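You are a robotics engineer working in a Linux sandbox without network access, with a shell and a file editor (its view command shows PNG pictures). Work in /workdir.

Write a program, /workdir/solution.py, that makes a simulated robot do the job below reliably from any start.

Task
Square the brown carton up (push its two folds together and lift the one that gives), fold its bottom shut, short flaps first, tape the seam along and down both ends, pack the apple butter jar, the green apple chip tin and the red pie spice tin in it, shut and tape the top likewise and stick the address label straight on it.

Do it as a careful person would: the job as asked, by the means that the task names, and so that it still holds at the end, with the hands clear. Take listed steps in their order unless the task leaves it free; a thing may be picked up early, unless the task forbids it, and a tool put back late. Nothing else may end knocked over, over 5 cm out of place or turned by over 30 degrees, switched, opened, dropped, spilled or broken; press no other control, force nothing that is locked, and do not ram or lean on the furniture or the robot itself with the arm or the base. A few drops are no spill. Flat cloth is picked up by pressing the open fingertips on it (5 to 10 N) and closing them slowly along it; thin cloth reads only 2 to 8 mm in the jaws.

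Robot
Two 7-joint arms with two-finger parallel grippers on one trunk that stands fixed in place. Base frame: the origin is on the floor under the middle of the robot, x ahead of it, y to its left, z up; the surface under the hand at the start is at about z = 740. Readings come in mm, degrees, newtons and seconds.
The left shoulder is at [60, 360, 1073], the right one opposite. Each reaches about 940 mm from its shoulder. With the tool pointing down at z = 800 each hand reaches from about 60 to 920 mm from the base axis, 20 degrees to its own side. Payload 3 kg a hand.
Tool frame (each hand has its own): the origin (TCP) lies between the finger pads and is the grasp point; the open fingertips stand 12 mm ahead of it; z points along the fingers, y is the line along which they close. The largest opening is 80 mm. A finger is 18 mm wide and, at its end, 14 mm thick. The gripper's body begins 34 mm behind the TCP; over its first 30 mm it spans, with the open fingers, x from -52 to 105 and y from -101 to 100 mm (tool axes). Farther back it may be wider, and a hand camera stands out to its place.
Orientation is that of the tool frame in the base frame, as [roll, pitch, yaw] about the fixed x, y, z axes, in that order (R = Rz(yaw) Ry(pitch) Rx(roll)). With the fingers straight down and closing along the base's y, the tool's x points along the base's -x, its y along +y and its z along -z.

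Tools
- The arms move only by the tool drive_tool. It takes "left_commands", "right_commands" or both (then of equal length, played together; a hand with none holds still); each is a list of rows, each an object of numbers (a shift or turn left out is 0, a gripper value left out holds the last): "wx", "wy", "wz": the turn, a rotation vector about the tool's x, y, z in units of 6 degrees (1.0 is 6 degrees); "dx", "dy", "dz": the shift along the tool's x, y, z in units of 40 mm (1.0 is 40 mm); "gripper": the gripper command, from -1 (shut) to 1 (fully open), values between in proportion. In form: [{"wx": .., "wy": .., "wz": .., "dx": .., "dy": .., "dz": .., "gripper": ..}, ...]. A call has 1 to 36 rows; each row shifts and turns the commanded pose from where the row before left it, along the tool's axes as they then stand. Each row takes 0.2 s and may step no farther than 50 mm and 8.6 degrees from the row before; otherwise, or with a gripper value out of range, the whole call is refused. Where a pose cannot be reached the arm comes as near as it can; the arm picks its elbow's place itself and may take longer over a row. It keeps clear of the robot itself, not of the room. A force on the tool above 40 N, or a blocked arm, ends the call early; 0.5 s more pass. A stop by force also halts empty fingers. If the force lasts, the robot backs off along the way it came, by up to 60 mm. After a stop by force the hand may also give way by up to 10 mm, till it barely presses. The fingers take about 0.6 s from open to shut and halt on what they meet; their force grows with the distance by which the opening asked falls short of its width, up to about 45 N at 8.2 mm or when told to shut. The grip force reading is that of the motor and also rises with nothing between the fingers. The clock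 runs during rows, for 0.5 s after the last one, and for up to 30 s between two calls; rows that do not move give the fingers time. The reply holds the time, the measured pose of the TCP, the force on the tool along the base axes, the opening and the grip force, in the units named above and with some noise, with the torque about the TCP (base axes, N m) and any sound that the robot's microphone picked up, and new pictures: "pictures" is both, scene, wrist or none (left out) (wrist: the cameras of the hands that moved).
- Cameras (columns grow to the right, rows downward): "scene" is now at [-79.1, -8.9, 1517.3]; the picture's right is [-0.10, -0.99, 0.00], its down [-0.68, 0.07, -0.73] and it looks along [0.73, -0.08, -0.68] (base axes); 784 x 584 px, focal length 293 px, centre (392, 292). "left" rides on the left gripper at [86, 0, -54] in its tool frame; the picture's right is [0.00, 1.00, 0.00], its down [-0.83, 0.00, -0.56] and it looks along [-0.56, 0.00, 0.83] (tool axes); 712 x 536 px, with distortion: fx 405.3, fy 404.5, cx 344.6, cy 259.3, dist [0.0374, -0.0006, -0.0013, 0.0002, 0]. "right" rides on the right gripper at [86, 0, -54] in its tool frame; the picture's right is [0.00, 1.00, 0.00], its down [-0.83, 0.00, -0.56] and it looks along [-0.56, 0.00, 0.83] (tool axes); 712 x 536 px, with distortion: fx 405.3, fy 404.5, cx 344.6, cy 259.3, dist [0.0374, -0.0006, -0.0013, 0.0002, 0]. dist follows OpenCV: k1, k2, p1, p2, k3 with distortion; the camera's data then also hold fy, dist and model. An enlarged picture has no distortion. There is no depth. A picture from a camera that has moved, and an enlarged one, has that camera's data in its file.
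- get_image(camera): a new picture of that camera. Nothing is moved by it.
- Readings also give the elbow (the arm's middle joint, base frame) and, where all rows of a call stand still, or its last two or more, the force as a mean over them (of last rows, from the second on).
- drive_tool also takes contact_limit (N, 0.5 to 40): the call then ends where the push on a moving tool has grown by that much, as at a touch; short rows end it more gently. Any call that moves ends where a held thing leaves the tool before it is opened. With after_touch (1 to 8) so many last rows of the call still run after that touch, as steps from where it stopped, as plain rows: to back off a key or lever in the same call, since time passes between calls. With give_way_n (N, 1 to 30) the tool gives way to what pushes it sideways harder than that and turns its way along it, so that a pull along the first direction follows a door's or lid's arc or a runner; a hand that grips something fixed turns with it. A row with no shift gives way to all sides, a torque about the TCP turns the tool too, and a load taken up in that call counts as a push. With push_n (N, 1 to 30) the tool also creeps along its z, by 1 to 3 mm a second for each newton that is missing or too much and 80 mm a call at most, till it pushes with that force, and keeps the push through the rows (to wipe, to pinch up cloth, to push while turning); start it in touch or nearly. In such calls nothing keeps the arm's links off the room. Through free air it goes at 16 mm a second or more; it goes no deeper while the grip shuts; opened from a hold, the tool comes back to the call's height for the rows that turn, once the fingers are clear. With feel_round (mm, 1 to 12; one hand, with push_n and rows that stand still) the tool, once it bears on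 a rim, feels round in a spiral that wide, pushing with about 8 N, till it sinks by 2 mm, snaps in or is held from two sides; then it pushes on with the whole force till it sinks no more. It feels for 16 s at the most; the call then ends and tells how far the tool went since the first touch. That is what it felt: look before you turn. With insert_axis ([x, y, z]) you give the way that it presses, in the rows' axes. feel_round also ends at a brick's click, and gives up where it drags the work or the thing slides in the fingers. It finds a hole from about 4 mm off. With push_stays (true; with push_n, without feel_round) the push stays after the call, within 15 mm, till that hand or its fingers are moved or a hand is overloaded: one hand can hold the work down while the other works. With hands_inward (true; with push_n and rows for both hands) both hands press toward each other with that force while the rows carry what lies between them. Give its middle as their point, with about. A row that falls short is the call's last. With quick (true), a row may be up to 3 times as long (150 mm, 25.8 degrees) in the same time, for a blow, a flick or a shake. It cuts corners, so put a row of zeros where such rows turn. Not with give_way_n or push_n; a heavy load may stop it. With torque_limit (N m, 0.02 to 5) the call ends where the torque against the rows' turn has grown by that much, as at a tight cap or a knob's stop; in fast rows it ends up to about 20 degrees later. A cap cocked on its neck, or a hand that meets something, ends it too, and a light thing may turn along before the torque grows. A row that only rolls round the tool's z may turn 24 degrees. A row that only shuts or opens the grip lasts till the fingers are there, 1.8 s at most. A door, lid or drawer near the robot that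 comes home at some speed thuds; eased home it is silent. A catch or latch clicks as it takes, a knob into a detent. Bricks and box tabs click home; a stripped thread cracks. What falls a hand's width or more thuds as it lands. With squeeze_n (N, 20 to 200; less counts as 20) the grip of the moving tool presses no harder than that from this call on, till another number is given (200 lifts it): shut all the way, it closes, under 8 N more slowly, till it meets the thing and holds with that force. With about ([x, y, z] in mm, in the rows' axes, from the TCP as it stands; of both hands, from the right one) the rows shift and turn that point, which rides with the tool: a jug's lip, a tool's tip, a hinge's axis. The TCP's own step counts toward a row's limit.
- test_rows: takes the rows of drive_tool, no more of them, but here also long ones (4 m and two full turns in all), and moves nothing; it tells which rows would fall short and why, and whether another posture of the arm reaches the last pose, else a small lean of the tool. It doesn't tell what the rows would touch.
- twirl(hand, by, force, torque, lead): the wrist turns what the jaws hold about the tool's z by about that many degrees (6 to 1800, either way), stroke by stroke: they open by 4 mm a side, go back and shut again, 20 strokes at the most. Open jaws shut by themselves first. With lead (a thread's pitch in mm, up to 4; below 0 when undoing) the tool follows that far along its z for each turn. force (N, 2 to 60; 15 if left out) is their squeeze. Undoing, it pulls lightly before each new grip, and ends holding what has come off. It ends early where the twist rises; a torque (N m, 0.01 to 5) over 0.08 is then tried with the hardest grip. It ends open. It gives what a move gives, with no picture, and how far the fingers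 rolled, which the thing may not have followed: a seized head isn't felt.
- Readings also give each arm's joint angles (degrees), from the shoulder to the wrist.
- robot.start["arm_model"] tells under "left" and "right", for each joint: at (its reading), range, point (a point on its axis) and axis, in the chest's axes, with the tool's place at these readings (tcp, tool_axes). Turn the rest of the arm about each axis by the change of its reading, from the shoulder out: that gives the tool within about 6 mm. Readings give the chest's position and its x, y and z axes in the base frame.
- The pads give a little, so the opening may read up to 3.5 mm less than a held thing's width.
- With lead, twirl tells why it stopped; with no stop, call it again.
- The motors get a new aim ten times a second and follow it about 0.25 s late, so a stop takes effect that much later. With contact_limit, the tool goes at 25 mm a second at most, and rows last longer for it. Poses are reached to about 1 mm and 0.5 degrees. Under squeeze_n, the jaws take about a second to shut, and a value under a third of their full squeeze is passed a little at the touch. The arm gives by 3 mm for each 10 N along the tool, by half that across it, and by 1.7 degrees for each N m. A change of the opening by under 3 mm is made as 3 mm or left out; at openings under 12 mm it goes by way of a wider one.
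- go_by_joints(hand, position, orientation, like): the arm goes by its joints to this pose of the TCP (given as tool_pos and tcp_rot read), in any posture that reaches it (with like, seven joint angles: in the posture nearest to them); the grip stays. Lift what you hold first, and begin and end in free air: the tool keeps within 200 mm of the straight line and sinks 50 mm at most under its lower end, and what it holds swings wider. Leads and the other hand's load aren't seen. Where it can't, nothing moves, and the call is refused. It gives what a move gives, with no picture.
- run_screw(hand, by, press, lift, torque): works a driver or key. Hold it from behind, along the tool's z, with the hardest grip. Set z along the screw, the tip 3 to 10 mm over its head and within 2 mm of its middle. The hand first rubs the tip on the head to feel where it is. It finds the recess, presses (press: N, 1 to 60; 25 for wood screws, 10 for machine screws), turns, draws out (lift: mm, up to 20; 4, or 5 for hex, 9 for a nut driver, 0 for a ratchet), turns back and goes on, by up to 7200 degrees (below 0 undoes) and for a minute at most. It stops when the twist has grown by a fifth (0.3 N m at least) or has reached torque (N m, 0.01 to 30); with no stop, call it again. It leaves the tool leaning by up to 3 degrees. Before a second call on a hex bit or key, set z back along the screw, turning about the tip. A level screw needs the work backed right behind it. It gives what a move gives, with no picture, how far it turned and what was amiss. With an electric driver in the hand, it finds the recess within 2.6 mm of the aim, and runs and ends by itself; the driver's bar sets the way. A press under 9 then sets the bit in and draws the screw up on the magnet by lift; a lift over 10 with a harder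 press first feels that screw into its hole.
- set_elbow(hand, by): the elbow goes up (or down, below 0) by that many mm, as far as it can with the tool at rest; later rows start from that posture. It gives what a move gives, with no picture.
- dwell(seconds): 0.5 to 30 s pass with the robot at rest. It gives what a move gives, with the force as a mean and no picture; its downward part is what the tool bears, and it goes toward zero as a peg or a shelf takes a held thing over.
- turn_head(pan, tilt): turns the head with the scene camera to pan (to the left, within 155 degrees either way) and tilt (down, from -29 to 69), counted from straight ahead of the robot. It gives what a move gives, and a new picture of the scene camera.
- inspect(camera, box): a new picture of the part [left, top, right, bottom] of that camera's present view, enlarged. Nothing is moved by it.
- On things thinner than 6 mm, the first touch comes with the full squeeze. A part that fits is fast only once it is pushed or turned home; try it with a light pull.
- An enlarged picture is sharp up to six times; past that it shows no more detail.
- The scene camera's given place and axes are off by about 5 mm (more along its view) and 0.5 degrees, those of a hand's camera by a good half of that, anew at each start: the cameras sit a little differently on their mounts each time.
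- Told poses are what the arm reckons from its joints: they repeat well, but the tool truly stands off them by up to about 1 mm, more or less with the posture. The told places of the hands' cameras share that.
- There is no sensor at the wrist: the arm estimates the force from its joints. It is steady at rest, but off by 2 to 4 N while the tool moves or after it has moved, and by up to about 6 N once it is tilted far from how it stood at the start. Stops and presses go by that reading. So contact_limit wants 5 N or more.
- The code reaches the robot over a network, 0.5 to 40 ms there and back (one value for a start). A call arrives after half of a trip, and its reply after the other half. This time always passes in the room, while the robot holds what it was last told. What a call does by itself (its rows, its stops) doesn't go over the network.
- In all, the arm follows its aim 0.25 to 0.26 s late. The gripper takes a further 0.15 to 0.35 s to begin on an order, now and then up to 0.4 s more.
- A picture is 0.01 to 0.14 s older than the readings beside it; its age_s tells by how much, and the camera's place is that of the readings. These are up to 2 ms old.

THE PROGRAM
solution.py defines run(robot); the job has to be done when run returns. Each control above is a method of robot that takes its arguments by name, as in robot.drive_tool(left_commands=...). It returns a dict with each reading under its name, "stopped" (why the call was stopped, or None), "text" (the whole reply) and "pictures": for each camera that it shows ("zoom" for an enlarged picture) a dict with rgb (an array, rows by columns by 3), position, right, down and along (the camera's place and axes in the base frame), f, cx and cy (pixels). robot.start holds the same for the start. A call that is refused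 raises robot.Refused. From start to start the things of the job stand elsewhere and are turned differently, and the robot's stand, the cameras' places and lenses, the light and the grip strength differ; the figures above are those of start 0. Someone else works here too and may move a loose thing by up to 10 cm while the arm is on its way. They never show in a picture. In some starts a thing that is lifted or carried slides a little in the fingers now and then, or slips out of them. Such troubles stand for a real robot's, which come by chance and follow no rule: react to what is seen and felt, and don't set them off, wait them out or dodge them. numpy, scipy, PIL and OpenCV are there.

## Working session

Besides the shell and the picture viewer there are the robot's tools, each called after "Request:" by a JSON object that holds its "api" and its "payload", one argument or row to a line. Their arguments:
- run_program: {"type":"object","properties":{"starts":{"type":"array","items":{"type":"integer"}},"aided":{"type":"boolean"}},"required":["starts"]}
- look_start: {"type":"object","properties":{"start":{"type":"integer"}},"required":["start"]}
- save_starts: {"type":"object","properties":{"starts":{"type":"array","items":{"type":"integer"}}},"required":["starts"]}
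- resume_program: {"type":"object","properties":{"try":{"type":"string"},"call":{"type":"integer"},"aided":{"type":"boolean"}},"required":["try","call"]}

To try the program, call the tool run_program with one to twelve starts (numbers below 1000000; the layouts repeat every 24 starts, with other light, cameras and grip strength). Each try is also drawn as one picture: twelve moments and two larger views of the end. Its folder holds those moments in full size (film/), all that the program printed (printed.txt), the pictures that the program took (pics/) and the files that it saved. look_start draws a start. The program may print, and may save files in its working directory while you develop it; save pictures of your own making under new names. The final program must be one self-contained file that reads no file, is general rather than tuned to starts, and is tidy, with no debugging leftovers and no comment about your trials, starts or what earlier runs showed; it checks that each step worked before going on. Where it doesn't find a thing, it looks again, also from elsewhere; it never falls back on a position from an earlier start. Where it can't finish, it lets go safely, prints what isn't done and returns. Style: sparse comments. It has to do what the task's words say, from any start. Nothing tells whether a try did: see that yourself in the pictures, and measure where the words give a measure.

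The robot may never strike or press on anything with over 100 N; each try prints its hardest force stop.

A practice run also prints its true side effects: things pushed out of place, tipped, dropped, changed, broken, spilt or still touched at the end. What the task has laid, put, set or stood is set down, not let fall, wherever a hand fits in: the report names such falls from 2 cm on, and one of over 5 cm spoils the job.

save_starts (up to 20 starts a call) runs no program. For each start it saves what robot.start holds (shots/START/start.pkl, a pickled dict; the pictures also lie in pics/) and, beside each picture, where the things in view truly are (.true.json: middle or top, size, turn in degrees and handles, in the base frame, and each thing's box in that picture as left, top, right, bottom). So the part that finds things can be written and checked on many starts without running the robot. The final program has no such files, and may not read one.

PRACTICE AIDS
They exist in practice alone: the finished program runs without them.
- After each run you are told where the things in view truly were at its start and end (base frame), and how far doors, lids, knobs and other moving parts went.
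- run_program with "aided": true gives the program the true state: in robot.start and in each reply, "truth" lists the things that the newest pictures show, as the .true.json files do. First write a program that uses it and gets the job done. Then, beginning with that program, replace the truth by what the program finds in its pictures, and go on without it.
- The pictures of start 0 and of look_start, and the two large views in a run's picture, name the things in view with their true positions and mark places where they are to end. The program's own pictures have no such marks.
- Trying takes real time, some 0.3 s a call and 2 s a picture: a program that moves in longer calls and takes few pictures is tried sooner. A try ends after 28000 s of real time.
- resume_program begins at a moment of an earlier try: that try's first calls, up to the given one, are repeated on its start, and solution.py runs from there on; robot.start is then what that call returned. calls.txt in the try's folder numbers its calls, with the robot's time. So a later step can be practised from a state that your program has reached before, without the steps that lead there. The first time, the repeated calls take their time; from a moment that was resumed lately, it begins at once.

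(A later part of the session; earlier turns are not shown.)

```bash
cd /workdir; cat src/e_sight.py src/f_job.py src/z_run.py
```

```text
# ---------------------------------------------------------------- looking

def camera_over(point, height, back, azimuth=180):
    """A hand pose whose camera is that far above the table and looks at the point from that azimuth."""
    return pose(level(point, TABLE + height - 54) + (back - 86) * heading(azimuth), down(azimuth))


class Eyes:
    def __init__(self, arms):
        self.arms = arms
        self.lenses = {'scene': Lens(6, 0.6), 'left': Lens(3, 0.35), 'right': Lens(3, 0.35)}
        self.wide = self.table = None

    def look(self, camera):
        return View(self.arms.robot.get_image(camera=camera)['pictures'][camera], self.lenses[camera])

    def zoom(self, points):
        """An enlarged picture from the head that takes in these points."""
        uv = self.wide.project(points)
        size = self.wide.size
        half = size * np.clip((np.ptp(uv, axis=0) / size).max(), 1 / 6, 1) / 2
        middle = np.clip((uv.min(0) + uv.max(0)) / 2, half, size - half)
        reply = self.arms.robot.inspect(camera='scene', box=[*(middle - half).tolist(), *(middle + half).tolist()])
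        return View(reply['pictures']['zoom'], self.lenses['scene'])

    def zoom_at(self, point, radius, height=0):
        return self.zoom(level(point) + block((-radius, radius), (-radius, radius), (0, height)))

    def zoom_across(self, right, left):
        return self.zoom(block((self.table.front - 20, self.table.front + 560), (right, left), (TABLE,)))

    def look_over(self, hand, point, height, back, azimuth=180):
        self.arms.go(hand, camera_over(point, height, back, azimuth), jaws=80, wait=2)
        return self.look(hand)

    def survey(self):
        """Finds the table and the flat carton, and uses the carton to true up all three cameras."""
        for pan, tilt in ((0, 45), (0, 52), (8, 40)):
            reply = self.arms.call('turn_head', pan=pan, tilt=tilt)
            self.wide = View(reply['pictures']['scene'], self.lenses['scene'])
            self.table = find_table(self.wide)
            place = find_flat_carton(self.wide, self.table)
            if place is not None:
                break
        else:
            raise Trouble('the flat carton is not to be seen')
        views = [self.zoom_at(place, 210)]
        around = Plan((self.table.front + 10, place[0] + 200), (place[1] - 350, place[1] + 350), TABLE, 8).points
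        for hand, side in (('left', 105), ('right', 255)):
            views += [self.look_over(hand, place, 360, 200, azimuth) for azimuth in (180, side)]
            views[-2].learn_grey(around.reshape(-1, 3))
            self.arms.home(hand)
        lenses = list(self.lenses.values())
        place, share = fit(flat_carton, place, views, 'card', (28, 14, 6, 3, 2, 2), lenses)
        if share < 0.7:
            for lens in lenses:
                lens.error = np.zeros(6)
            raise Trouble('the cameras do not agree on where the carton lies')
        self.table = find_table(self.wide)
        return place

    def search(self, name, finder, hand):
        """Looks for a thing with the head, and then from above with that hand."""
        table, side = self.table, 1 if hand == 'left' else -1
        self.arms.home()
        halves = [(-150, table.left), (table.left - 1300, 0)][::side]
        for half in halves:
            place = finder(self.zoom_across(*half), table)
            if place is not None:
                return place
        for y in (500, 250, 0):
            place = finder(self.look_over(hand, (min(table.front + 230, 760), side * y), 380, 230), table)
            if place is not None:
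                self.arms.home(hand)
                return place
        raise Trouble(f'the {name} is not to be seen')


# ---------------------------------------------------------------- the job's state

Site = namedtuple('Site', 'work flat shelf')


class Job:
    def __init__(self, robot):
        self.arms = Arms(robot)
        self.eyes = Eyes(self.arms)
        self.goods = {}  # those that stand on the table
        self.packed = {}
        self.fold_heights = itertools.cycle((9, 10.5, 8))
        self.box = self.gun = self.gun_home = self.label = self.site = self.lifted = None
        self.bottom_up, self.flaps = True, OPEN

    def rim(self):
        """The height of the upper long flaps' hinges."""
        return TABLE + 2 * LONG_HINGE + (FLAP if self.bottom_up else CARD / 2) + 0.5

    def on_box(self, along, across, z):
        return level(self.box, z) + along * heading(self.box[2]) + across * heading(self.box[2] + 90)

    def attempt(self, step, tries=3):
        """Repeats a step, which looks afresh each time, until it works."""
        for tries_left in reversed(range(tries)):
            try:
                return step(self)
            except Trouble as trouble:
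                if not tries_left:
                    raise
                print(f'Trying again: {trouble}')
                self.arms.let_go()

    def locate_good(self, good):
        others = [(self.gun, 170)]
        self.goods[good] = self.eyes.search(good.name, lambda view, table: find_good(view, table, good, others), 'left')

    def locate_flat_carton(self):
        self.arms.home()
        place = find_flat_carton(self.eyes.zoom_at(self.box, 230), self.eyes.table)
        self.box = self.eyes.search('flat carton', find_flat_carton, 'left') if place is None else place

    def locate_box(self, name, shape, guesses=((),), doubt=(), above=0):
        """Fits the carton's place near where it should be, and any further parameters from their guesses."""
        self.arms.home()
        options = dict(doubt=V(30, 30, 15, *doubt))
        for radius, shifts in ((150, (0,)), (250, (-70, 0, 70))):
            views = [self.eyes.zoom_at(self.box, radius, 260)]
            starts = [V(*self.box + shift, *guess) for shift in block(shifts, shifts, (0,)) for guess in guesses]
            found = best_fit(shape, starts, views[0], 'card', 0.7, reaches=(30, 20, 10, 5, 3, 2), **options)
            if found is not None:
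                break
        else:
            raise Trouble(f'the carton is not seen {name}')
        if above:
            views.append(self.eyes.look_over('left', found, above, 170, found[2] + 180))
            found, _ = fit(shape, found, views, 'card', (5, 3, 2), **options)
            self.arms.home('left')
        self.box = found[:3]
        return found[3:], views


def look_round(job):
    """Finds everything and picks the places to work at."""
    eyes = job.eyes
    job.arms.home()
    job.box = eyes.survey()
    job.gun = job.gun_home = eyes.search('tape gun', find_gun, 'right')
    job.label = eyes.search('address label', find_label, 'right')
    for good in GOODS:
        job.locate_good(good)
    feeder_side = feeder_outline(job.label)[:, 1].max()
    table = eyes.table
    free_to = table.front + 380 if table.leaflet is None else table.leaflet[:, 0].min()
    x = max(table.front + 90, min(610, free_to - 225))
    flat = V(x, max(40, feeder_side + 305), -90)
    # This turn of the seam leaves the taping arm the most room in its joints.
    work = V(x, max(10, feeder_side + 130), np.interp(x, (550, 610, 640), (8, 1, -3)))
    job.site = Site(work, flat, max(flat[1] + 335, job.box[1] + 250))


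# ---------------------------------------------------------------- the jar and the tins

HAND_POINTS = np.vstack([block((-9, 9), (-54, -40, 40, 54), (TIP,)), block((-9, 9), (-66, 66), (-9,)),
                         block((-28, 28), range(-102, 103, 17), (-37,)), block((-52,), (-20, 20), (-45,)),
                         block((50, 68, 86), (-13, 13), (-37,)), block((105,), (-13, 13), (-52,))])
FIRM, SHALLOW = 18, 2  # how far under a good's top the TCP holds it


def clasp(place, z, azimuth, tilt):
    """A hand pose with the camera toward the azimuth; a positive tilt raises the camera."""
    side = heading(azimuth)
    return pose(level(place, z), aim(sin(tilt) * side - cos(tilt) * Z, side))


def best_clasp(good, goods, tilts, depth):
    """The left hand's grasp that keeps clearest of the other goods and of its joints' limits, or None."""
    options = []
    for tilt in tilts:
        for azimuth in range(75, 256, 15):
            T = clasp(goods[good], TABLE + good.height - depth, azimuth, tilt)
            points = carry(T, HAND_POINTS)
            room = min([apart(p, place) - other.radius for other, place in goods.items() if other != good
                        for p in points[points[:, 2] < TABLE + other.height + 8]], default=50)
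            margin = leeway('left', T, shifted(T, 110 * Z)) if room > 7 else -1
            if margin > 5:
                options.append((min(room, 25) + min(margin, 25) - 0.3 * abs(tilt) - 0.04 * abs(azimuth - 180), tilt, T))
    return max(options, key=lambda option: option[0])[1:] if options else None


def packable(good, goods):
    return best_clasp(good, goods, [good.tilt], SHALLOW) is not None


def holds(arms, good):
    return abs(arms.opening('left') + 1.5 - 2 * good.lid_radius) < 6


def take_good(job, good, T):
    arms, top = job.arms, TABLE + good.height
    arms.go('left', [shifted(T, 130 * Z), pose(level(T[:3, 3], top + 50), T[:3, :3])], jaws=80)
    arms.go('left', pose(level(T[:3, 3], top + 26), T[:3, :3]), step=15, wait=2)
    place = best_fit(lambda p: lid(good, p), [T[:2, 3]], job.eyes.look('left'), good.colour, 0.4, reaches=(10, 5, 3))
    if place is None or apart(place, T[:3, 3]) > 10:
        raise Trouble(f'the {good.name} is not where it was')
    T = pose(level(place, T[2, 3]), T[:3, :3])
    if arms.go('left', T, step=10, wait=1, contact_limit=9):
        raise Trouble(f'the fingers struck the {good.name}')
    arms.grip('left', 0)
    if not holds(arms, good):
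        raise Trouble(f'the fingers missed the {good.name}')
    return T


def shelf_place(job, good):
    """A free place beside the working area from which this good, and those already there, can be packed."""
    table, shelf = job.eyes.table, job.site.shelf
    near = max(table.front + 50, 480)
    spots = block(np.arange(near, 810, 20), np.arange(shelf, table.left - 45, 20), (0,))[:, :2]
    for spot in sorted(spots, key=lambda p: p[0] + 0.7 * p[1]):
        goods = {**job.goods, good: spot}
        if all(apart(spot, place) > 95 for other, place in goods.items() if other != good):
            if all(packable(other, goods) for other in goods if other == good or shelved(job, other)):
                return spot
    raise Trouble(f'there is no room to put the {good.name} aside')


def shelved(job, good):
    return job.goods[good][1] > job.site.shelf - 8 and packable(good, job.goods)


def put_one_aside(job):
    arms = job.arms
    for good in GOODS:
        job.locate_good(good)
    for good in sorted(GOODS, key=lambda g: -g.tilt):
        grasp = None if shelved(job, good) else best_clasp(good, job.goods, (0, -15, -25, -35, -42), FIRM)
        if grasp is not None:
            break
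    else:
        if all(shelved(job, good) for good in GOODS):
            return
        raise Trouble('the goods stand so that the hand cannot take them')
    tilt, T = grasp
    spot = shelf_place(job, good)
    release = best_clasp(good, {**job.goods, good: spot}, [tilt], FIRM)
    if release is None:
        raise Trouble(f'the {good.name} cannot be set down aside')
    T, U = take_good(job, good, T), release[1]
    arms.go('left', [shifted(T, 92 * Z), shifted(U, 92 * Z), shifted(U, 22 * Z)], step=28)
    if not holds(arms, good):
        raise Trouble(f'the {good.name} slipped out of the fingers')
    arms.go('left', U, step=5, wait=1, contact_limit=7)
    arms.grip('left', 80)
    arms.go('left', shifted(U, 110 * Z), step=25)
    job.goods[good] = spot


def make_room(job):
    for _ in range(6):
        if all(shelved(job, good) for good in GOODS):
            return
        job.attempt(put_one_aside)
    raise Trouble('the goods are still in the way')


# ---------------------------------------------------------------- the job

STEPS = (  # what it is, how it is done and how often it may be tried
    ('finding the things', look_round, 2),
    ('making room', make_room, 1),
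    ('squaring the carton up', square_up, 4),
    ('standing it bottom up', stand_bottom_up, 3),
    ('folding the bottom shut', fold_flaps, 4),
    ('taping the bottom', tape_seam, 3),
    ('tipping the carton on end', tip_on_end, 3),
    ('standing it upright', stand_upright, 3),
    ('spreading the top flaps', spread_long_flaps, 3),
    *((f'packing the {good.name}', partial(pack_good, good), 4) for good in GOODS),
    ('raising the top flaps', erect_long_flaps, 3),
    ('folding the top shut', fold_flaps, 4),
    ('taping the top', tape_seam, 3),
    ('putting the tape gun back', return_gun, 3),
    ('sticking the label on', stick_label, 1),
    ('pressing the label down', press_label, 2))


def run(robot):
    job = Job(robot)
    for k, (_, step, tries) in enumerate(STEPS):
        try:
            job.attempt(step, tries)
        except Exception as trouble:
            print(f'Stopped: {trouble}. Not done: {", ".join(name for name, _, _ in STEPS[k:])}.')
            job.arms.let_go()
            return
    print('The carton is packed, taped and labelled.')
```

```bash
cd /workdir; cat src/g_square.py src/h_close.py
```

```text
# ---------------------------------------------------------------- squaring the carton up

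def slide_carton(job):
    """Draws the flat carton, with two fingertips on it, to where both hands get at its folds."""
    arms, goal = job.arms, job.site.flat
    for _ in range(5):
        job.locate_flat_carton()
        turn = np.clip(wrap(goal[2] - job.box[2]), -110, 110)
        if apart(job.box, goal) < 12 and abs(turn) < 5:
            return
        T = pose(level(job.box, TABLE + 25), down(180 - turn / 2))
        arms.go('left', [shifted(T, 120 * Z), shifted(T, 12 * Z)], jaws=80)
        arms.go('left', shifted(T, -3 * Z), step=4)
        arms.go('left', [], wait=4, push_n=12)
        arms.sync('left')
        T = arms.aimed['left']
        way = [T] * 3 + [pose(V(T[0, 3], goal[1], T[2, 3]), T[:3, :3]), pose(level(goal, T[2, 3]), down(180 + turn / 2))]
        arms.go('left', way, step=12, turn=4, push_n=12)
        arms.sync('left')
        arms.go('left', shifted(arms.aimed['left'], 120 * Z), wait=2)
        arms.sync('left')
        job.box = V(*goal[:2], job.box[2] + turn)
    raise Trouble('the flat carton does not follow the fingers')


class Folds:
    """Hand poses at the lying carton: u runs along the wall on the table, from its middle to the right."""
    LEFT_TIP, OPENING = V(-9, 0, TIP), 36

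    def __init__(self, arms, place, corner):
        self.arms, self.right = arms, heading(place[2])
        self.ahead = np.cross(Z, self.right)
        self.origin = level(place) - 70 * cos(corner) * self.right

    def left_at(self, u, z, lean=0):
        R = aim(rot(self.ahead, -lean) @ -Z, -self.right)
        return pose(self.origin + u * self.right + z * Z - R @ self.LEFT_TIP, R)

    def right_tip(self, finger):
        return V(0, finger * self.OPENING / 2, TIP)

    def right_at(self, u, z, lean=20, finger=-1):
        R = aim(rot(self.ahead, lean) @ -Z, -self.ahead)
        return pose(self.origin + u * self.right + z * Z - R @ self.right_tip(finger), R)

    def where(self, hand, tip):
        p = carry(self.arms.pose(hand), tip) - self.origin
        return p @ self.right, p[2]

    def squeeze(self):
        return (self.arms.force('right') - self.arms.force('left')) @ self.right / 2


def open_carton(job, height):
    """Pushes the folds together, the right one at that height, and lifts it; the right hand stays on it."""
    arms = job.arms
    folds = Folds(arms, job.box, 2)

    def beside(inward):
        return folds.left_at(inward - 114, 1.5), folds.right_at(254 - inward, height)

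    def tips():
        return folds.where('left', folds.LEFT_TIP)[0], folds.where('right', folds.right_tip(-1))[0]

    def follow(legs, **options):
        """Each leg: the corner's angle, the fingers' preload, the left end's rise and the left hand's lean."""
        lefts = [folds.left_at(left + 140 * (1 - cos(corner)) - 4 * sin(corner) + 200 * (1 - cos(rise)) + preload,
                               1.5 + 200 * sin(rise), lean) for corner, preload, rise, lean in legs]
        rights = [folds.right_at(right - preload, 140 * sin(corner) + 1) for corner, preload, _, _ in legs]
        arms.move(lefts, rights, **options)

    arms.move(folds.left_at(-114, 130), folds.right_at(254, 130), jaws={'left': 45, 'right': folds.OPENING})
    arms.move(folds.left_at(-114, 35), folds.right_at(254, 40), step=30)
    if arms.move(*beside(0), step=8, wait=2, contact_limit=12):
        raise Trouble('a finger struck the flat carton')
    idle, inward = folds.squeeze(), 12
    while True:
        arms.move(*beside(inward), step=3, wait=2)
        if folds.squeeze() - idle > 29:
            break
        inward += min(8, (32 - folds.squeeze() + idle) * 0.42)
        if inward > 42:
            arms.move(*beside(0), step=5)
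            raise Trouble('the folds do not push back')
    left, right = tips()
    give = (inward - 114 - left + right - 254 + inward) / 2
    follow([(6, give, 0, 0), (10, give, 0, 0), (14, give * 0.8, 0, 0), (20, give * 0.45, 0, 0)], step=5, wait=1)
    if right - left - np.ptp(tips()) < 4.2:
        arms.move(*[[near, far] for near, far in zip(beside(14), beside(0))], step=5)
        raise Trouble('the fold does not give')
    follow([(30, 4, 0, 0), (40, 2, 0, 0), (48, 1, 0, 0), (54, 1, 2, 14), (62, 1, 4, 27), (72, 0, 7, 38),
            (80, 0, 7, 40), (88, 0, 7, 40)], step=7, turn=4)
    T = arms.aimed['right']
    arms.go('right', [T] * 4 + [shifted(T, -15 * folds.right)], step=4, push_n=17, push_stays=True)
    T = arms.aimed['left']
    arms.go('left', [shifted(T, -15 * folds.right), shifted(T, 20 * Z - 45 * folds.right)], step=8)
    arms.go('left', [shifted(T, 130 * Z - 110 * folds.right), HOME['left']])
    return folds


def overbend(job, folds, seconds):
    """Leans the walls well past upright and holds them there, since card springs back."""
    arms, tip = job.arms, folds.right_tip(1)
    arms.go('right', shifted(arms.aimed['right'], -25 * folds.right), step=5, push_n=14)
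    foot = folds.where('right', tip)[0] - 140 * cos(104)

    def on_corner(corner, dz, lean=4):
        return folds.right_at(foot + 140 * cos(corner), 140 * sin(corner) + dz, lean, 1)

    arms.go('right', [on_corner(110, 5, 14), on_corner(117, 4, 8), on_corner(125, 4), on_corner(133, 4)], step=7)
    arms.go('right', [], wait=8, push_n=9, push_stays=True)
    arms.call('dwell', seconds=seconds)
    u, z = folds.where('right', tip)
    foot, dz = u - 140 * cos(135), z - 140 * sin(135)
    arms.go('right', [on_corner(corner, dz - 2) for corner in (128, 120, 112, 105, 97, 90)] + [on_corner(90, dz + 12)], step=7)
    arms.go('right', [on_corner(90, dz + 90), HOME['right']], wait=2)
    arms.sync()
    job.box = V(*(folds.origin + (foot - 100) * folds.right)[:2], job.box[2])


def locate_lying(job):
    (corner,), _ = job.locate_box('opened up', lambda p: lying_carton(p[:3], p[3]), [(90,)], (20,))
    return corner


def square_up(job):
    slide_carton(job)
    overbend(job, open_carton(job, next(job.fold_heights)), 28)
    corner = locate_lying(job)
    if abs(corner - 90) > 8:
        raise Trouble(f'the carton stands at {corner:.0f} degrees, not square')


def hang_by_flap(job, hinge, way):
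    """Pinches a level flap whose hinge lies along `way` from the hand, lifts the carton and lets it hang."""
    arms = job.arms
    R = aim(cos(20) * way - sin(20) * Z, np.cross(Z, way))
    T = pose(hinge - 47 * R[:, 2], R)
    arms.go('left', [shifted(T, 70 * Z - 70 * R[:, 2]), shifted(T, -55 * R[:, 2])], jaws=78)
    arms.go('left', T, step=15)
    if not 1 < arms.grip('left', 0, wait=3) < 7:
        raise Trouble('the fingers missed the flap')
    return T


def stand_bottom_up(job):
    arms, work = job.arms, job.site.work
    corner = locate_lying(job)
    right = heading(job.box[2])
    ahead = np.cross(Z, right)
    T = hang_by_flap(job, level(job.box, TABLE + 145) + 70 * cos(corner) * right - LONG_HINGE * ahead, ahead)
    hanging = pose(level(job.box, TABLE + 290), down(90))
    U = pose(level(work, TABLE + 223) + HALF_WIDTH * heading(work[2] + 90), down(work[2] + 180))
    arms.go('left', [shifted(T, 50 * Z), between(shifted(T, 130 * Z), hanging, 0.5), hanging, shifted(U, 45 * Z)], step=25, turn=6)
    arms.go('left', U, step=8, wait=2)
    arms.grip('left', 30)
    arms.go('left', shifted(U, 60 * Z), step=15)
    job.box = work.copy()
    locate_standing(job, OPEN)


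# ---------------------------------------------------------------- folding the flaps

def locate_standing(job, *guesses, close=False):
    """Finds the standing carton and the angles of its upper flaps, which are like one of the guesses."""
    def shape(p):
        return standing_carton(p[:3], p[3:7], p[7], job.bottom_up)

    above = job.rim() - TABLE + 290 if close else 0
    found, views = job.locate_box('standing', shape, [(*flaps, 90) for flaps in guesses], (6, 6, 6, 6, 4), above)
    job.flaps = found[:4]
    if close:
        job.flaps[NEAR] = near_flap_angle(job, views[1], found[4])
    return views


def near_flap_angle(job, view, corner):
    """This flap is no part of the outline, so it is found by the sharp line of its free edge."""
    sharp = np.hypot(*np.gradient(np.log(view.rgb[..., 0] + 20)))

    def sharpness(angle):
        flap = standing_carton(job.box, OPEN + angle, corner, job.bottom_up)[3 * NEAR + 1]
        edges = flap[[1, 3], None] + np.linspace(0.3, 0.7, 30)[:, None] * (flap[5] - flap[1])
        return np.median(sample(sharp, view.project(edges)), axis=1).max()

    return max(range(-12, 80, 2), key=sharpness)


def touching(R, point, normal):
    """The pose with axes R whose fingertips touch, at point, a face with that outward normal."""
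    return pose(point - R @ V(9 * np.clip(-5 * R[:, 0] @ normal, -1, 1), 0, TIP), R)


def preload(angle):
    return np.interp(angle, (0, 30), (3, 1))


def fold_short(hand, job, start):
    """Shut fingertips follow a short flap's edge past level: the left hand the near one, the right the far one."""
    arms, sign = job.arms, 1 if hand == 'left' else -1
    inward, side = sign * heading(job.box[2]), sign * heading(job.box[2] + 90)
    hinge = job.on_box(-sign * HALF_LENGTH, sign * 27, job.rim() - 4)
    most = 108 if job.bottom_up else 104

    def edge(angle, dz):
        lean = 0 if hand == 'left' else np.interp(angle, (20, 65), (20, 0))
        R = aim(-cos(lean) * Z - sin(lean) * side, side)
        tip = hinge + (70 * sin(angle) - 4) * inward + (70 * cos(angle) + 1.75 * sin(angle) + dz) * Z + 9 * side
        return pose(tip - R @ V(9, 0, TIP), R)

    start = start if start > 8 else 0
    arms.go(hand, [edge(start, 70), edge(start, 14)], jaws=0, step=30)
    arms.go(hand, edge(start, -preload(start)), step=7, wait=1)
    arms.go(hand, [edge(a, -preload(a)) for a in np.linspace(start + 5, start + 30, 6)], step=6)
    arms.go(hand, [edge(a, -1) for a in np.linspace(start + 40, most, 8)], step=10, wait=3)
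    arms.go(hand, [edge(a, 2) for a in np.linspace(most, 50, 5)] + [edge(50, 15)], step=14)
    arms.go(hand, [edge(50, 110), HOME[hand]])


def long_edge(job, hand, angle, dz):
    """Shut fingertips on the edge of the long flap on that hand's side."""
    inward = heading(job.box[2] + (-90 if hand == 'left' else 90))
    tilt = np.interp(angle, (0, 50), (28, 42))
    R = aim(sin(tilt) * inward - cos(tilt) * Z, -inward)
    along, outer = sin(angle) * inward + cos(angle) * Z, sin(angle) * Z - cos(angle) * inward
    edge = level(job.box, job.rim()) - HALF_WIDTH * inward + 70 * along + (1.75 + 9 * max(0, sin(angle + tilt - 90))) * outer
    return pose(edge + dz * Z - TIP * R[:, 2], R)


def long_arc(job, hand, first, last, steps):
    return [long_edge(job, hand, a, -preload(a)) for a in np.linspace(first, last, steps)]


def leave_long(job, hand):
    arms = job.arms
    arms.go(hand, [long_edge(job, hand, a, 3) for a in np.linspace(90, 35, 5)] + [long_edge(job, hand, 35, 40)], step=14)
    arms.go(hand, [long_edge(job, hand, 20, 100), HOME[hand]])


def fold_right_long(job, start):
    """The left hand keeps both short flaps down until the long one is over them."""
    arms, left, start = job.arms, heading(job.box[2] + 90), start - 3.5

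    def hold(dz):
        return pose(job.on_box(0, 33, job.rim() - 4 + TIP + dz), down(job.box[2] + 90))

    over = long_edge(job, 'right', start, 20)
    arms.move([hold(150), hold(55)], [shifted(over, 70 * Z - 60 * left), over], jaws={'left': 80, 'right': 0}, step=30)
    arms.go('left', hold(1), step=8, wait=1)
    arms.go('right', long_arc(job, 'right', start, start, 1), step=7, wait=2)
    arms.go('right', long_arc(job, 'right', start + 5, 35, 8), step=7)
    arms.go('left', [hold(30), shifted(hold(90), 4 * left), shifted(hold(170), 60 * left), HOME['left']], step=30)
    arms.go('right', long_arc(job, 'right', 45, 91, 6), step=9, wait=3)
    leave_long(job, 'right')


def fold_left_long(job, start):
    arms, start = job.arms, start - 3.5
    arms.go('left', [long_edge(job, 'left', start, 80), long_edge(job, 'left', start, 14)], jaws=0, step=30)
    arms.go('left', long_arc(job, 'left', start, start, 1), step=7, wait=1)
    arms.go('left', long_arc(job, 'left', start + 5, 30, 7) + long_arc(job, 'left', 40, 91, 6), step=9, wait=3)
    leave_long(job, 'left')


def fold_flaps(job):
    """The short flaps first. Each one springs back to about its rest angle until tape holds it."""
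    order = ((NEAR, partial(fold_short, 'left'), 57), (FAR, partial(fold_short, 'right'), 57),
             (RIGHT, fold_right_long, 41), (LEFT, fold_left_long, 41))
    locate_standing(job, job.flaps, close=True)
    for k, (flap, fold, rest) in enumerate(order):
        if any(job.flaps[later] > angle - 16 for later, _, angle in order[k:]):
            continue
        before = job.flaps.copy()
        fold(job, before[flap])
        job.flaps[flap] = rest
        locate_standing(job, job.flaps, before, close=True)
        if job.flaps[flap] <= rest - 16:
            raise Trouble('a flap has not stayed folded')
```

```bash
cd /workdir; cat src/i_tape.py src/j_pack.py
```

```text
# ---------------------------------------------------------------- taping

# The hand in the gun's frame. So tilted, the camera's housing backs the handle against the roll's weight.
GUN_GRIP = pose((-40, -18.4, 4), aim(V(sin(17), 0, -cos(17)), -X))
GUN_SLIDING_GRIP = pose((-45, -18.4, 13), aim(-Z, -X))
ROLLER, ROLLER_RADIUS = V(141.5, -51.9, -1), 12


def locate_gun(job):
    job.gun = job.eyes.search('tape gun', find_gun, 'right')
    T = gun_frame(job.gun) @ GUN_GRIP
    job.arms.go('right', shifted(T, 110 * Z - 25 * heading(job.gun[2])), jaws=50, wait=2)
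    place = best_fit(gun_red_parts, [job.gun], job.eyes.look('right'), 'red', 0.6, reaches=(10, 5, 3, 2))
    if place is None:
        raise Trouble('the tape gun is not where it was')
    job.gun = place


def holds_gun(arms):
    return 16 < arms.opening('right') < 28


def grip_gun(job, grip):
    arms, T = job.arms, gun_frame(job.gun) @ grip
    arms.go('right', shifted(T, 42 * Z), jaws=50, step=25)
    if arms.go('right', T, step=10, wait=1, contact_limit=12):
        raise Trouble('the fingers struck the tape gun')
    arms.grip('right', 0)
    if not holds_gun(arms):
        raise Trouble('the fingers missed the tape gun')
    return T


def slide_gun(job, to):
    arms, T = job.arms, grip_gun(job, GUN_SLIDING_GRIP)
    U = gun_frame(to) @ GUN_SLIDING_GRIP
    arms.go('right', [shifted(T, 1.5 * Z), shifted(U, 1.5 * Z), U], step=12, wait=1)
    arms.grip('right', 50, wait=1)
    arms.go('right', shifted(U, 45 * Z), step=20)
    job.gun = to


def room_for_gun(job):
    """The nearest place for the gun where the hand that holds it keeps clear of the label feeder."""
    outline = cv2.convexHull(np.vstack([feeder_outline(job.label), *label_sheet(job.label)])[:, :2].astype(np.float32))
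    for shift in range(0, 90, 5):
        place = job.gun - shift * heading(job.gun[2] + 90)
        points = carry(gun_frame(place) @ GUN_GRIP, HAND_POINTS)
        if all(cv2.pointPolygonTest(outline, tuple(p[:2]), True) < -14 for p in points[points[:, 2] < LABEL_Z + 30]):
            break
    return place


def take_gun(job):
    locate_gun(job)
    place = room_for_gun(job)
    if apart(place, job.gun) > 7:
        slide_gun(job, place)
        locate_gun(job)
    T = grip_gun(job, GUN_GRIP)
    job.arms.go('right', shifted(T, 120 * Z), step=15, wait=2)
    if not holds_gun(job.arms):
        raise Trouble('the tape gun slipped out of the fingers')


def put_gun_down(job):
    arms, T = job.arms, gun_frame(job.gun) @ GUN_GRIP
    arms.go('right', [shifted(T, 280 * Z), shifted(T, 25 * Z)], step=30, turn=6)
    arms.go('right', shifted(T, 0.5 * Z), step=5, wait=2, contact_limit=9)
    arms.grip('right', 50, wait=1)
    arms.go('right', shifted(T, 100 * Z), step=25)


def return_gun(job):
    locate_gun(job)
    if apart(job.gun, job.gun_home) > 15:
        slide_gun(job, job.gun_home)
    job.arms.home()


def roller_at(job, along, z, lean):
    """The hand's pose for the gun with its roller there on the seam, its handle leaning away from the robot."""
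    ahead = heading(job.box[2])
    nose, roll_side = -cos(lean) * Z - sin(lean) * ahead, cos(lean) * ahead - sin(lean) * Z
    R = np.column_stack([nose, roll_side, np.cross(nose, roll_side)])
    return pose(job.on_box(along, 0, z) - R @ ROLLER, R) @ GUN_GRIP


def hold_flaps(job):
    def hold(dz):
        return pose(job.on_box(-75, 0, job.rim() + 2 + TIP + dz), down(job.box[2] + 180))

    arms = job.arms
    arms.go('left', [hold(110), hold(60)], jaws=70, step=30, wait=1)
    idle = arms.force('left')[2]
    arms.go('left', hold(-7), step=8, wait=2)
    if arms.force('left')[2] - idle < 6:
        raise Trouble('the fingers have not come down on the flaps')


def hold_from_the_side(job):
    """Once tape holds the far half of the seam, the left hand makes way for the gun."""
    arms, top = job.arms, job.rim() + 1.75
    ahead, left = heading(job.box[2]), heading(job.box[2] + 90)

    def side(dz):
        return touching(aim(-left - Z, left), job.on_box(10, 48, top + dz), Z)

    T = arms.aimed['left']
    arms.go('left', shifted(T, 25 * Z), step=8)
    arms.go('left', [shifted(T, 40 * Z + 60 * left - 20 * ahead), shifted(T, 60 * Z + 160 * left - 20 * ahead),
                     shifted(side(60), 110 * left), side(25)], jaws=60)
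    arms.go('left', side(-10), step=8, wait=2)


def run_tape(job):
    """Up the far wall, along the seam and down the near wall, where a tilt of the gun cuts the tape.

    The roller is felt onto each face and lifted round the corners, on which it would jam.
    """
    arms, top, ahead = job.arms, job.rim() + 1.75, heading(job.box[2])
    wall = HALF_LENGTH + CARD / 2 + ROLLER_RADIUS

    def at(along, dz, lean):
        return roller_at(job, along, top + dz, lean)

    def bear(way, normal, push, give):
        """How far into the face the roller has to be aimed to push so hard; give is in mm for a newton."""
        idle, depth = arms.force('right') @ normal, push * give * 0.7
        for _ in range(4):
            arms.go('right', way(depth), step=4, wait=2)
            missing = push - (arms.force('right') @ normal - idle)
            if abs(missing) < 1.5:
                break
            depth += missing * give
        if missing > 3.5:
            raise Trouble('the roller does not bear on the carton')
        return depth

    def roll(*way):
        if arms.go('right', way, step=5, wait=1, contact_limit=11):
            raise Trouble('the tape gun caught on the carton')

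    arms.go('right', [shifted(arms.aimed['right'], 200 * Z), at(145, 50, 5)], step=30, turn=6)
    arms.go('right', at(wall + 16, -48, 5), step=20, wait=2)
    far = wall - bear(lambda d: at(wall - d, -48, 5), ahead, 6.5, 1.1)
    roll(at(far, -4, 5), at(far + 2, 20, 5))
    arms.go('right', at(94, 20, 15), step=6, turn=4, wait=2)
    high = ROLLER_RADIUS - bear(lambda d: at(94, ROLLER_RADIUS - d, 15), Z, 8, 0.5)
    roll(at(20, high, 15))
    hold_from_the_side(job)
    roll(at(-98, high, 15))
    arms.go('right', [at(-108, high + 6, 5), at(-wall - 4, high, -30), at(-wall - 7, -9, -62)], step=12, turn=5, wait=2)
    near = bear(lambda d: at(d - wall, -9, -62), -ahead, 6.5, 0.75) - wall
    deep = 76 if job.bottom_up else (76, 50, 57)[int(job.gun_home[0]) % 3]  # PROBE
    for depth in [d for d in (44, 50, 57, 63, 69, 76) if d <= deep]:  # PROBE
        roll(at(near, -depth, -62))
    # The gun's side plate would strike the carton's edge before the blade cuts, so it comes up a little.
    for depth, lean in ((60, -42), (57, -38), (54, -35), (48, -31)):
        depth = min(depth, deep)  # PROBE
        arms.go('right', at(near - 3, -depth, lean), turn=3, wait=1)
        if 'snap' in arms.last['text']:
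            break
    arms.go('right', at(-135, -depth, lean), step=15)


def leave_seam(job):
    """The gun comes off the carton before the hand that steadies it."""
    arms, top = job.arms, job.rim() + 1.75
    roller = carry(arms.aimed['right'] @ inverse(GUN_GRIP), ROLLER)
    arms.go('right', shifted(arms.aimed['right'], max(0, top + 45 - roller[2]) * Z), step=15)
    T = arms.aimed['left']
    arms.go('left', [shifted(T, 30 * Z), shifted(T, 80 * Z + 80 * heading(job.box[2] + 90)), HOME['left']], step=30)
    if roller[1] > job.box[1] - 100:
        arms.go('right', roller_at(job, -60, top + 90, 5), step=30, turn=6)


def taped(job, view, stations, least):
    """Whether at nearly all the stations (along, z) the carton's middle differs in colour from its sides."""
    def colours(across):
        points = np.array([[job.on_box(along, b, z) for b in across] for along, z in stations])
        return np.log(np.median(sample(view.rgb, view.project(points)), axis=1) + 10)

    sides = (colours(range(-55, -36, 2)) + colours(range(37, 56, 2))) / 2
    return (np.linalg.norm(colours(range(-12, 13, 2)) - sides, axis=1) > least).mean() > 0.9


def check_tape(job):
    view, = locate_standing(job, SHUT, SPRUNG)
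    top, wall = job.rim() + 1.75, HALF_LENGTH + CARD / 2
    if job.flaps[[LEFT, RIGHT]].min() < 70 or not taped(job, view, [(a, top) for a in range(-90, 91, 6)], 0.09):
        raise Trouble('the tape does not run along the whole seam')
    near = taped(job, view, [(-wall, top - depth) for depth in range(12, 36, 2)], 0.4)
    aside = pose(job.on_box(40, 120, top + 120), down(job.box[2] + 100))
    job.arms.go('left', aside, jaws=80)
    view = job.eyes.look_over('left', job.on_box(wall, 0, 0), top - TABLE + 110, 75, job.box[2] + 15)
    job.arms.go('left', aside)
    if not (near and taped(job, view, [(wall, top - depth) for depth in range(12, 36, 2)], 0.4)):
        raise Trouble('the tape does not reach down both ends')


def tape_seam(job):
    locate_standing(job, SPRUNG, SHUT, close=True)
    job.attempt(take_gun)
    try:
        hold_flaps(job)
        run_tape(job)
    finally:
        leave_seam(job)
        if holds_gun(job.arms):
            put_gun_down(job)
    check_tape(job)


# ---------------------------------------------------------------- turning over and packing

def tip_on_end(job):
    """Two level hands take the carton by its long walls and turn it a quarter, its bottom going away."""
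    locate_standing(job, SHUT)
    arms, start = job.arms, job.box.copy()
    ahead, left = heading(start[2]), heading(start[2] + 90)
    back, up = 62, 150
    reach = HALF_LENGTH + CARD / 2 + back
    end = level(job.site.work) + 60 * ahead + 90 * Y

    def hands(legs, off):
        """Each leg: the angle turned, the height of the grip and how far it has come to the end."""
        grip = level(start) - back * ahead
        return [[pose(grip + t * (end - grip) + z * Z + side * (85.5 + off) * left, rot(left, angle - 20) @ aim(-side * left, Z))
                 for angle, z, t in legs] for side in (1, -1)]

    arms.move(*hands([(0, 240, 0)], 55), jaws={'left': 34, 'right': 34})
    arms.move(*hands([(0, up, 0)], 16), step=25)
    arms.move(*hands([(0, up, 0)], -4), step=5, wait=2)
    way = [(a, up * cos(a) + reach * sin(a) + 14, a / 90) for a in range(0, 91, 10)]
    arms.move(*hands(way, -4), step=15, turn=6)
    arms.move(*hands([(90, reach - 1, 1)], -4), step=4, wait=1)
    arms.move(*hands([(90, reach - 1, 1)], 10), step=5)
    arms.move(*hands([(90, reach + 50, 1)], 30), step=25)
    job.box = V(*(end + (LONG_HINGE + FLAP - up) * ahead)[:2], start[2])
    job.locate_box('on its end', carton_on_end)


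def stand_upright(job):
    arms, work = job.arms, job.site.work
    job.locate_box('on its end', carton_on_end)
    ahead = heading(job.box[2])
    T = hang_by_flap(job, level(job.box, TABLE + 2 * HALF_LENGTH + CARD / 2) - SHORT_HINGE * ahead, ahead)
    hanging = pose(level(job.box, TABLE + 270), down(job.box[2] + 90))
    U = pose(level(work, TABLE + 150) + HALF_LENGTH * heading(work[2]), down(work[2] + 90))
    arms.go('left', [shifted(T, 50 * Z), between(shifted(T, 90 * Z), hanging, 0.5), hanging, shifted(U, 45 * Z)], step=25, turn=6)
    arms.go('left', U, step=8, wait=2)
    arms.grip('left', 30)
    arms.go('left', shifted(U, 60 * Z), step=15)
    job.box, job.bottom_up = work.copy(), False
    locate_standing(job, OPEN)


def spread_long_flaps(job):
    """Bends them outward, so that the hand's body can come down to the rim."""
    def at(hand, angle, off=0, up=0):
        inward = heading(job.box[2] + (-90 if hand == 'left' else 90))
        along, inner = sin(angle) * inward + cos(angle) * Z, cos(angle) * inward - sin(angle) * Z
        point = level(job.box, job.rim() + up) - HALF_WIDTH * inward + 48 * along + (1.75 + off) * inner
        return touching(aim(sin(20) * inward - cos(20) * Z, -inward), point, inner)

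    arms = job.arms
    locate_standing(job, job.flaps, close=True)
    arms.move(*[[at(h, 0, -30, 120), at(h, 0, 16, 50)] for h in HANDS], jaws={'left': 60, 'right': 60})
    arms.move(*[[at(h, 0, 16)] + [at(h, a) for a in range(-10, -101, -15)] for h in HANDS], step=10, wait=2)
    arms.move(*[[at(h, -70), at(h, -45, 5), at(h, -45, 5, 100), HOME[h]] for h in HANDS], step=25)
    locate_standing(job, SPREAD, OPEN)
    if job.flaps[[LEFT, RIGHT]].max() > -30:
        raise Trouble('the long flaps have not stayed spread')


def erect_long_flaps(job):
    """Pushes them just past upright; they spring back to lean out a little, clear of the short flaps."""
    def at(hand, angle, off=0, up=0):
        inward = heading(job.box[2] + (-90 if hand == 'left' else 90))
        along, outer = sin(angle) * inward + cos(angle) * Z, sin(angle) * Z - cos(angle) * inward
        R = aim(sin(22) * inward - cos(22) * Z, -inward)
        point = level(job.box, job.rim() + up) - (HALF_WIDTH + off) * inward + 52 * along + 1.75 * outer
        return pose(point - R @ V(-9, 0, TIP), R)

    arms = job.arms
    locate_standing(job, job.flaps)
    arms.move(*[[at(h, -50, 35, 100), at(h, -50, 35)] for h in HANDS], jaws={'left': 60, 'right': 60}, step=30)
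    arms.move(*[[at(h, a) for a in np.linspace(-50, 7, 6)] for h in HANDS], step=12, wait=2)
    arms.move(*[[at(h, -38), at(h, -38, 20, 100), HOME[h]] for h in HANDS], step=25)
    locate_standing(job, SPREAD / 4, SPREAD)
    if job.flaps[[LEFT, RIGHT]].min() < -25:
        raise Trouble('the long flaps have not come up')


def goods_inside(job):
    """The goods seen in the open carton, each with its place along it."""
    view = job.eyes.look_over('left', job.box, 350, 100, job.box[2] + 180)
    inside = {}
    for good in GOODS:
        plan = Plan((job.box[0] - 100, job.box[0] + 100), (job.box[1] - 70, job.box[1] + 70), TABLE + good.height)
        for blob in plan.blobs(plan.tone(view, good.colour) > 0.5, 500, 14)[:1]:
            place, share = fit(lambda p: placed(pose(6 * Z), lid(good, p)), blob.mean(0), [view], good.colour)
            inside[good] = level((place if share > 0.5 else blob.mean(0)) - job.box[:2], 0) @ heading(job.box[2])
    return inside


def pack_good(good, job):
    """The jar goes to the far end, the green tin to the near one and the small red tin between them."""
    arms = job.arms
    locate_standing(job, job.flaps)
    inside = goods_inside(job) if job.lifted == good else job.packed
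    if good not in inside:
        job.locate_good(good)
        grasp = best_clasp(good, job.goods, [good.tilt], SHALLOW)
        if grasp is None:
            raise Trouble(f'the hand cannot get at the {good.name}')
        T = take_good(job, good, grasp[1])
        job.lifted = good
        lower_into_box(job, good, T, np.mean(list(inside.values())) if len(inside) == 2 else good.along)
        inside = goods_inside(job)
    if good not in inside:
        raise Trouble(f'the {good.name} is not seen in the carton')
    job.packed = inside
    del job.goods[good]


def lower_into_box(job, good, T, along):
    """Goes as deep as the hand's body lets it, which comes to lie on the spread flaps."""
    arms, width = job.arms, job.arms.opening('left')
    z = job.rim() + 2 - 37 * cos(good.tilt) + 22 * abs(sin(good.tilt))
    high = job.rim() + FLAP + good.height + 15
    arms.go('left', pose(level(T[:3, 3], high), T[:3, :3]), step=25)
    for across in (0, 12, -12):
        U = clasp(job.on_box(along, across, 0), z, job.box[2] + 180, good.tilt)
        arms.go('left', [pose(level(U[:3, 3], max(z + 62, arms.aimed['left'][2, 3])), U[:3, :3]), shifted(U, 62 * Z)], step=25, wait=1)
        if not holds(arms, good):
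            raise Trouble(f'the {good.name} slipped out of the fingers')
        if not arms.go('left', U, step=5, wait=1, contact_limit=14) or arms.pose('left')[2, 3] < z + 12:
            break
        arms.go('left', shifted(U, 62 * Z), step=15)
    else:
        raise Trouble(f'there is no room for the {good.name} in the carton')
    arms.go('left', shifted(arms.aimed['left'], -5 * Z), step=3, wait=1)
    arms.grip('left', width + 12)
    arms.go('left', pose(level(U[:3, 3], high), U[:3, :3]), step=25)
```

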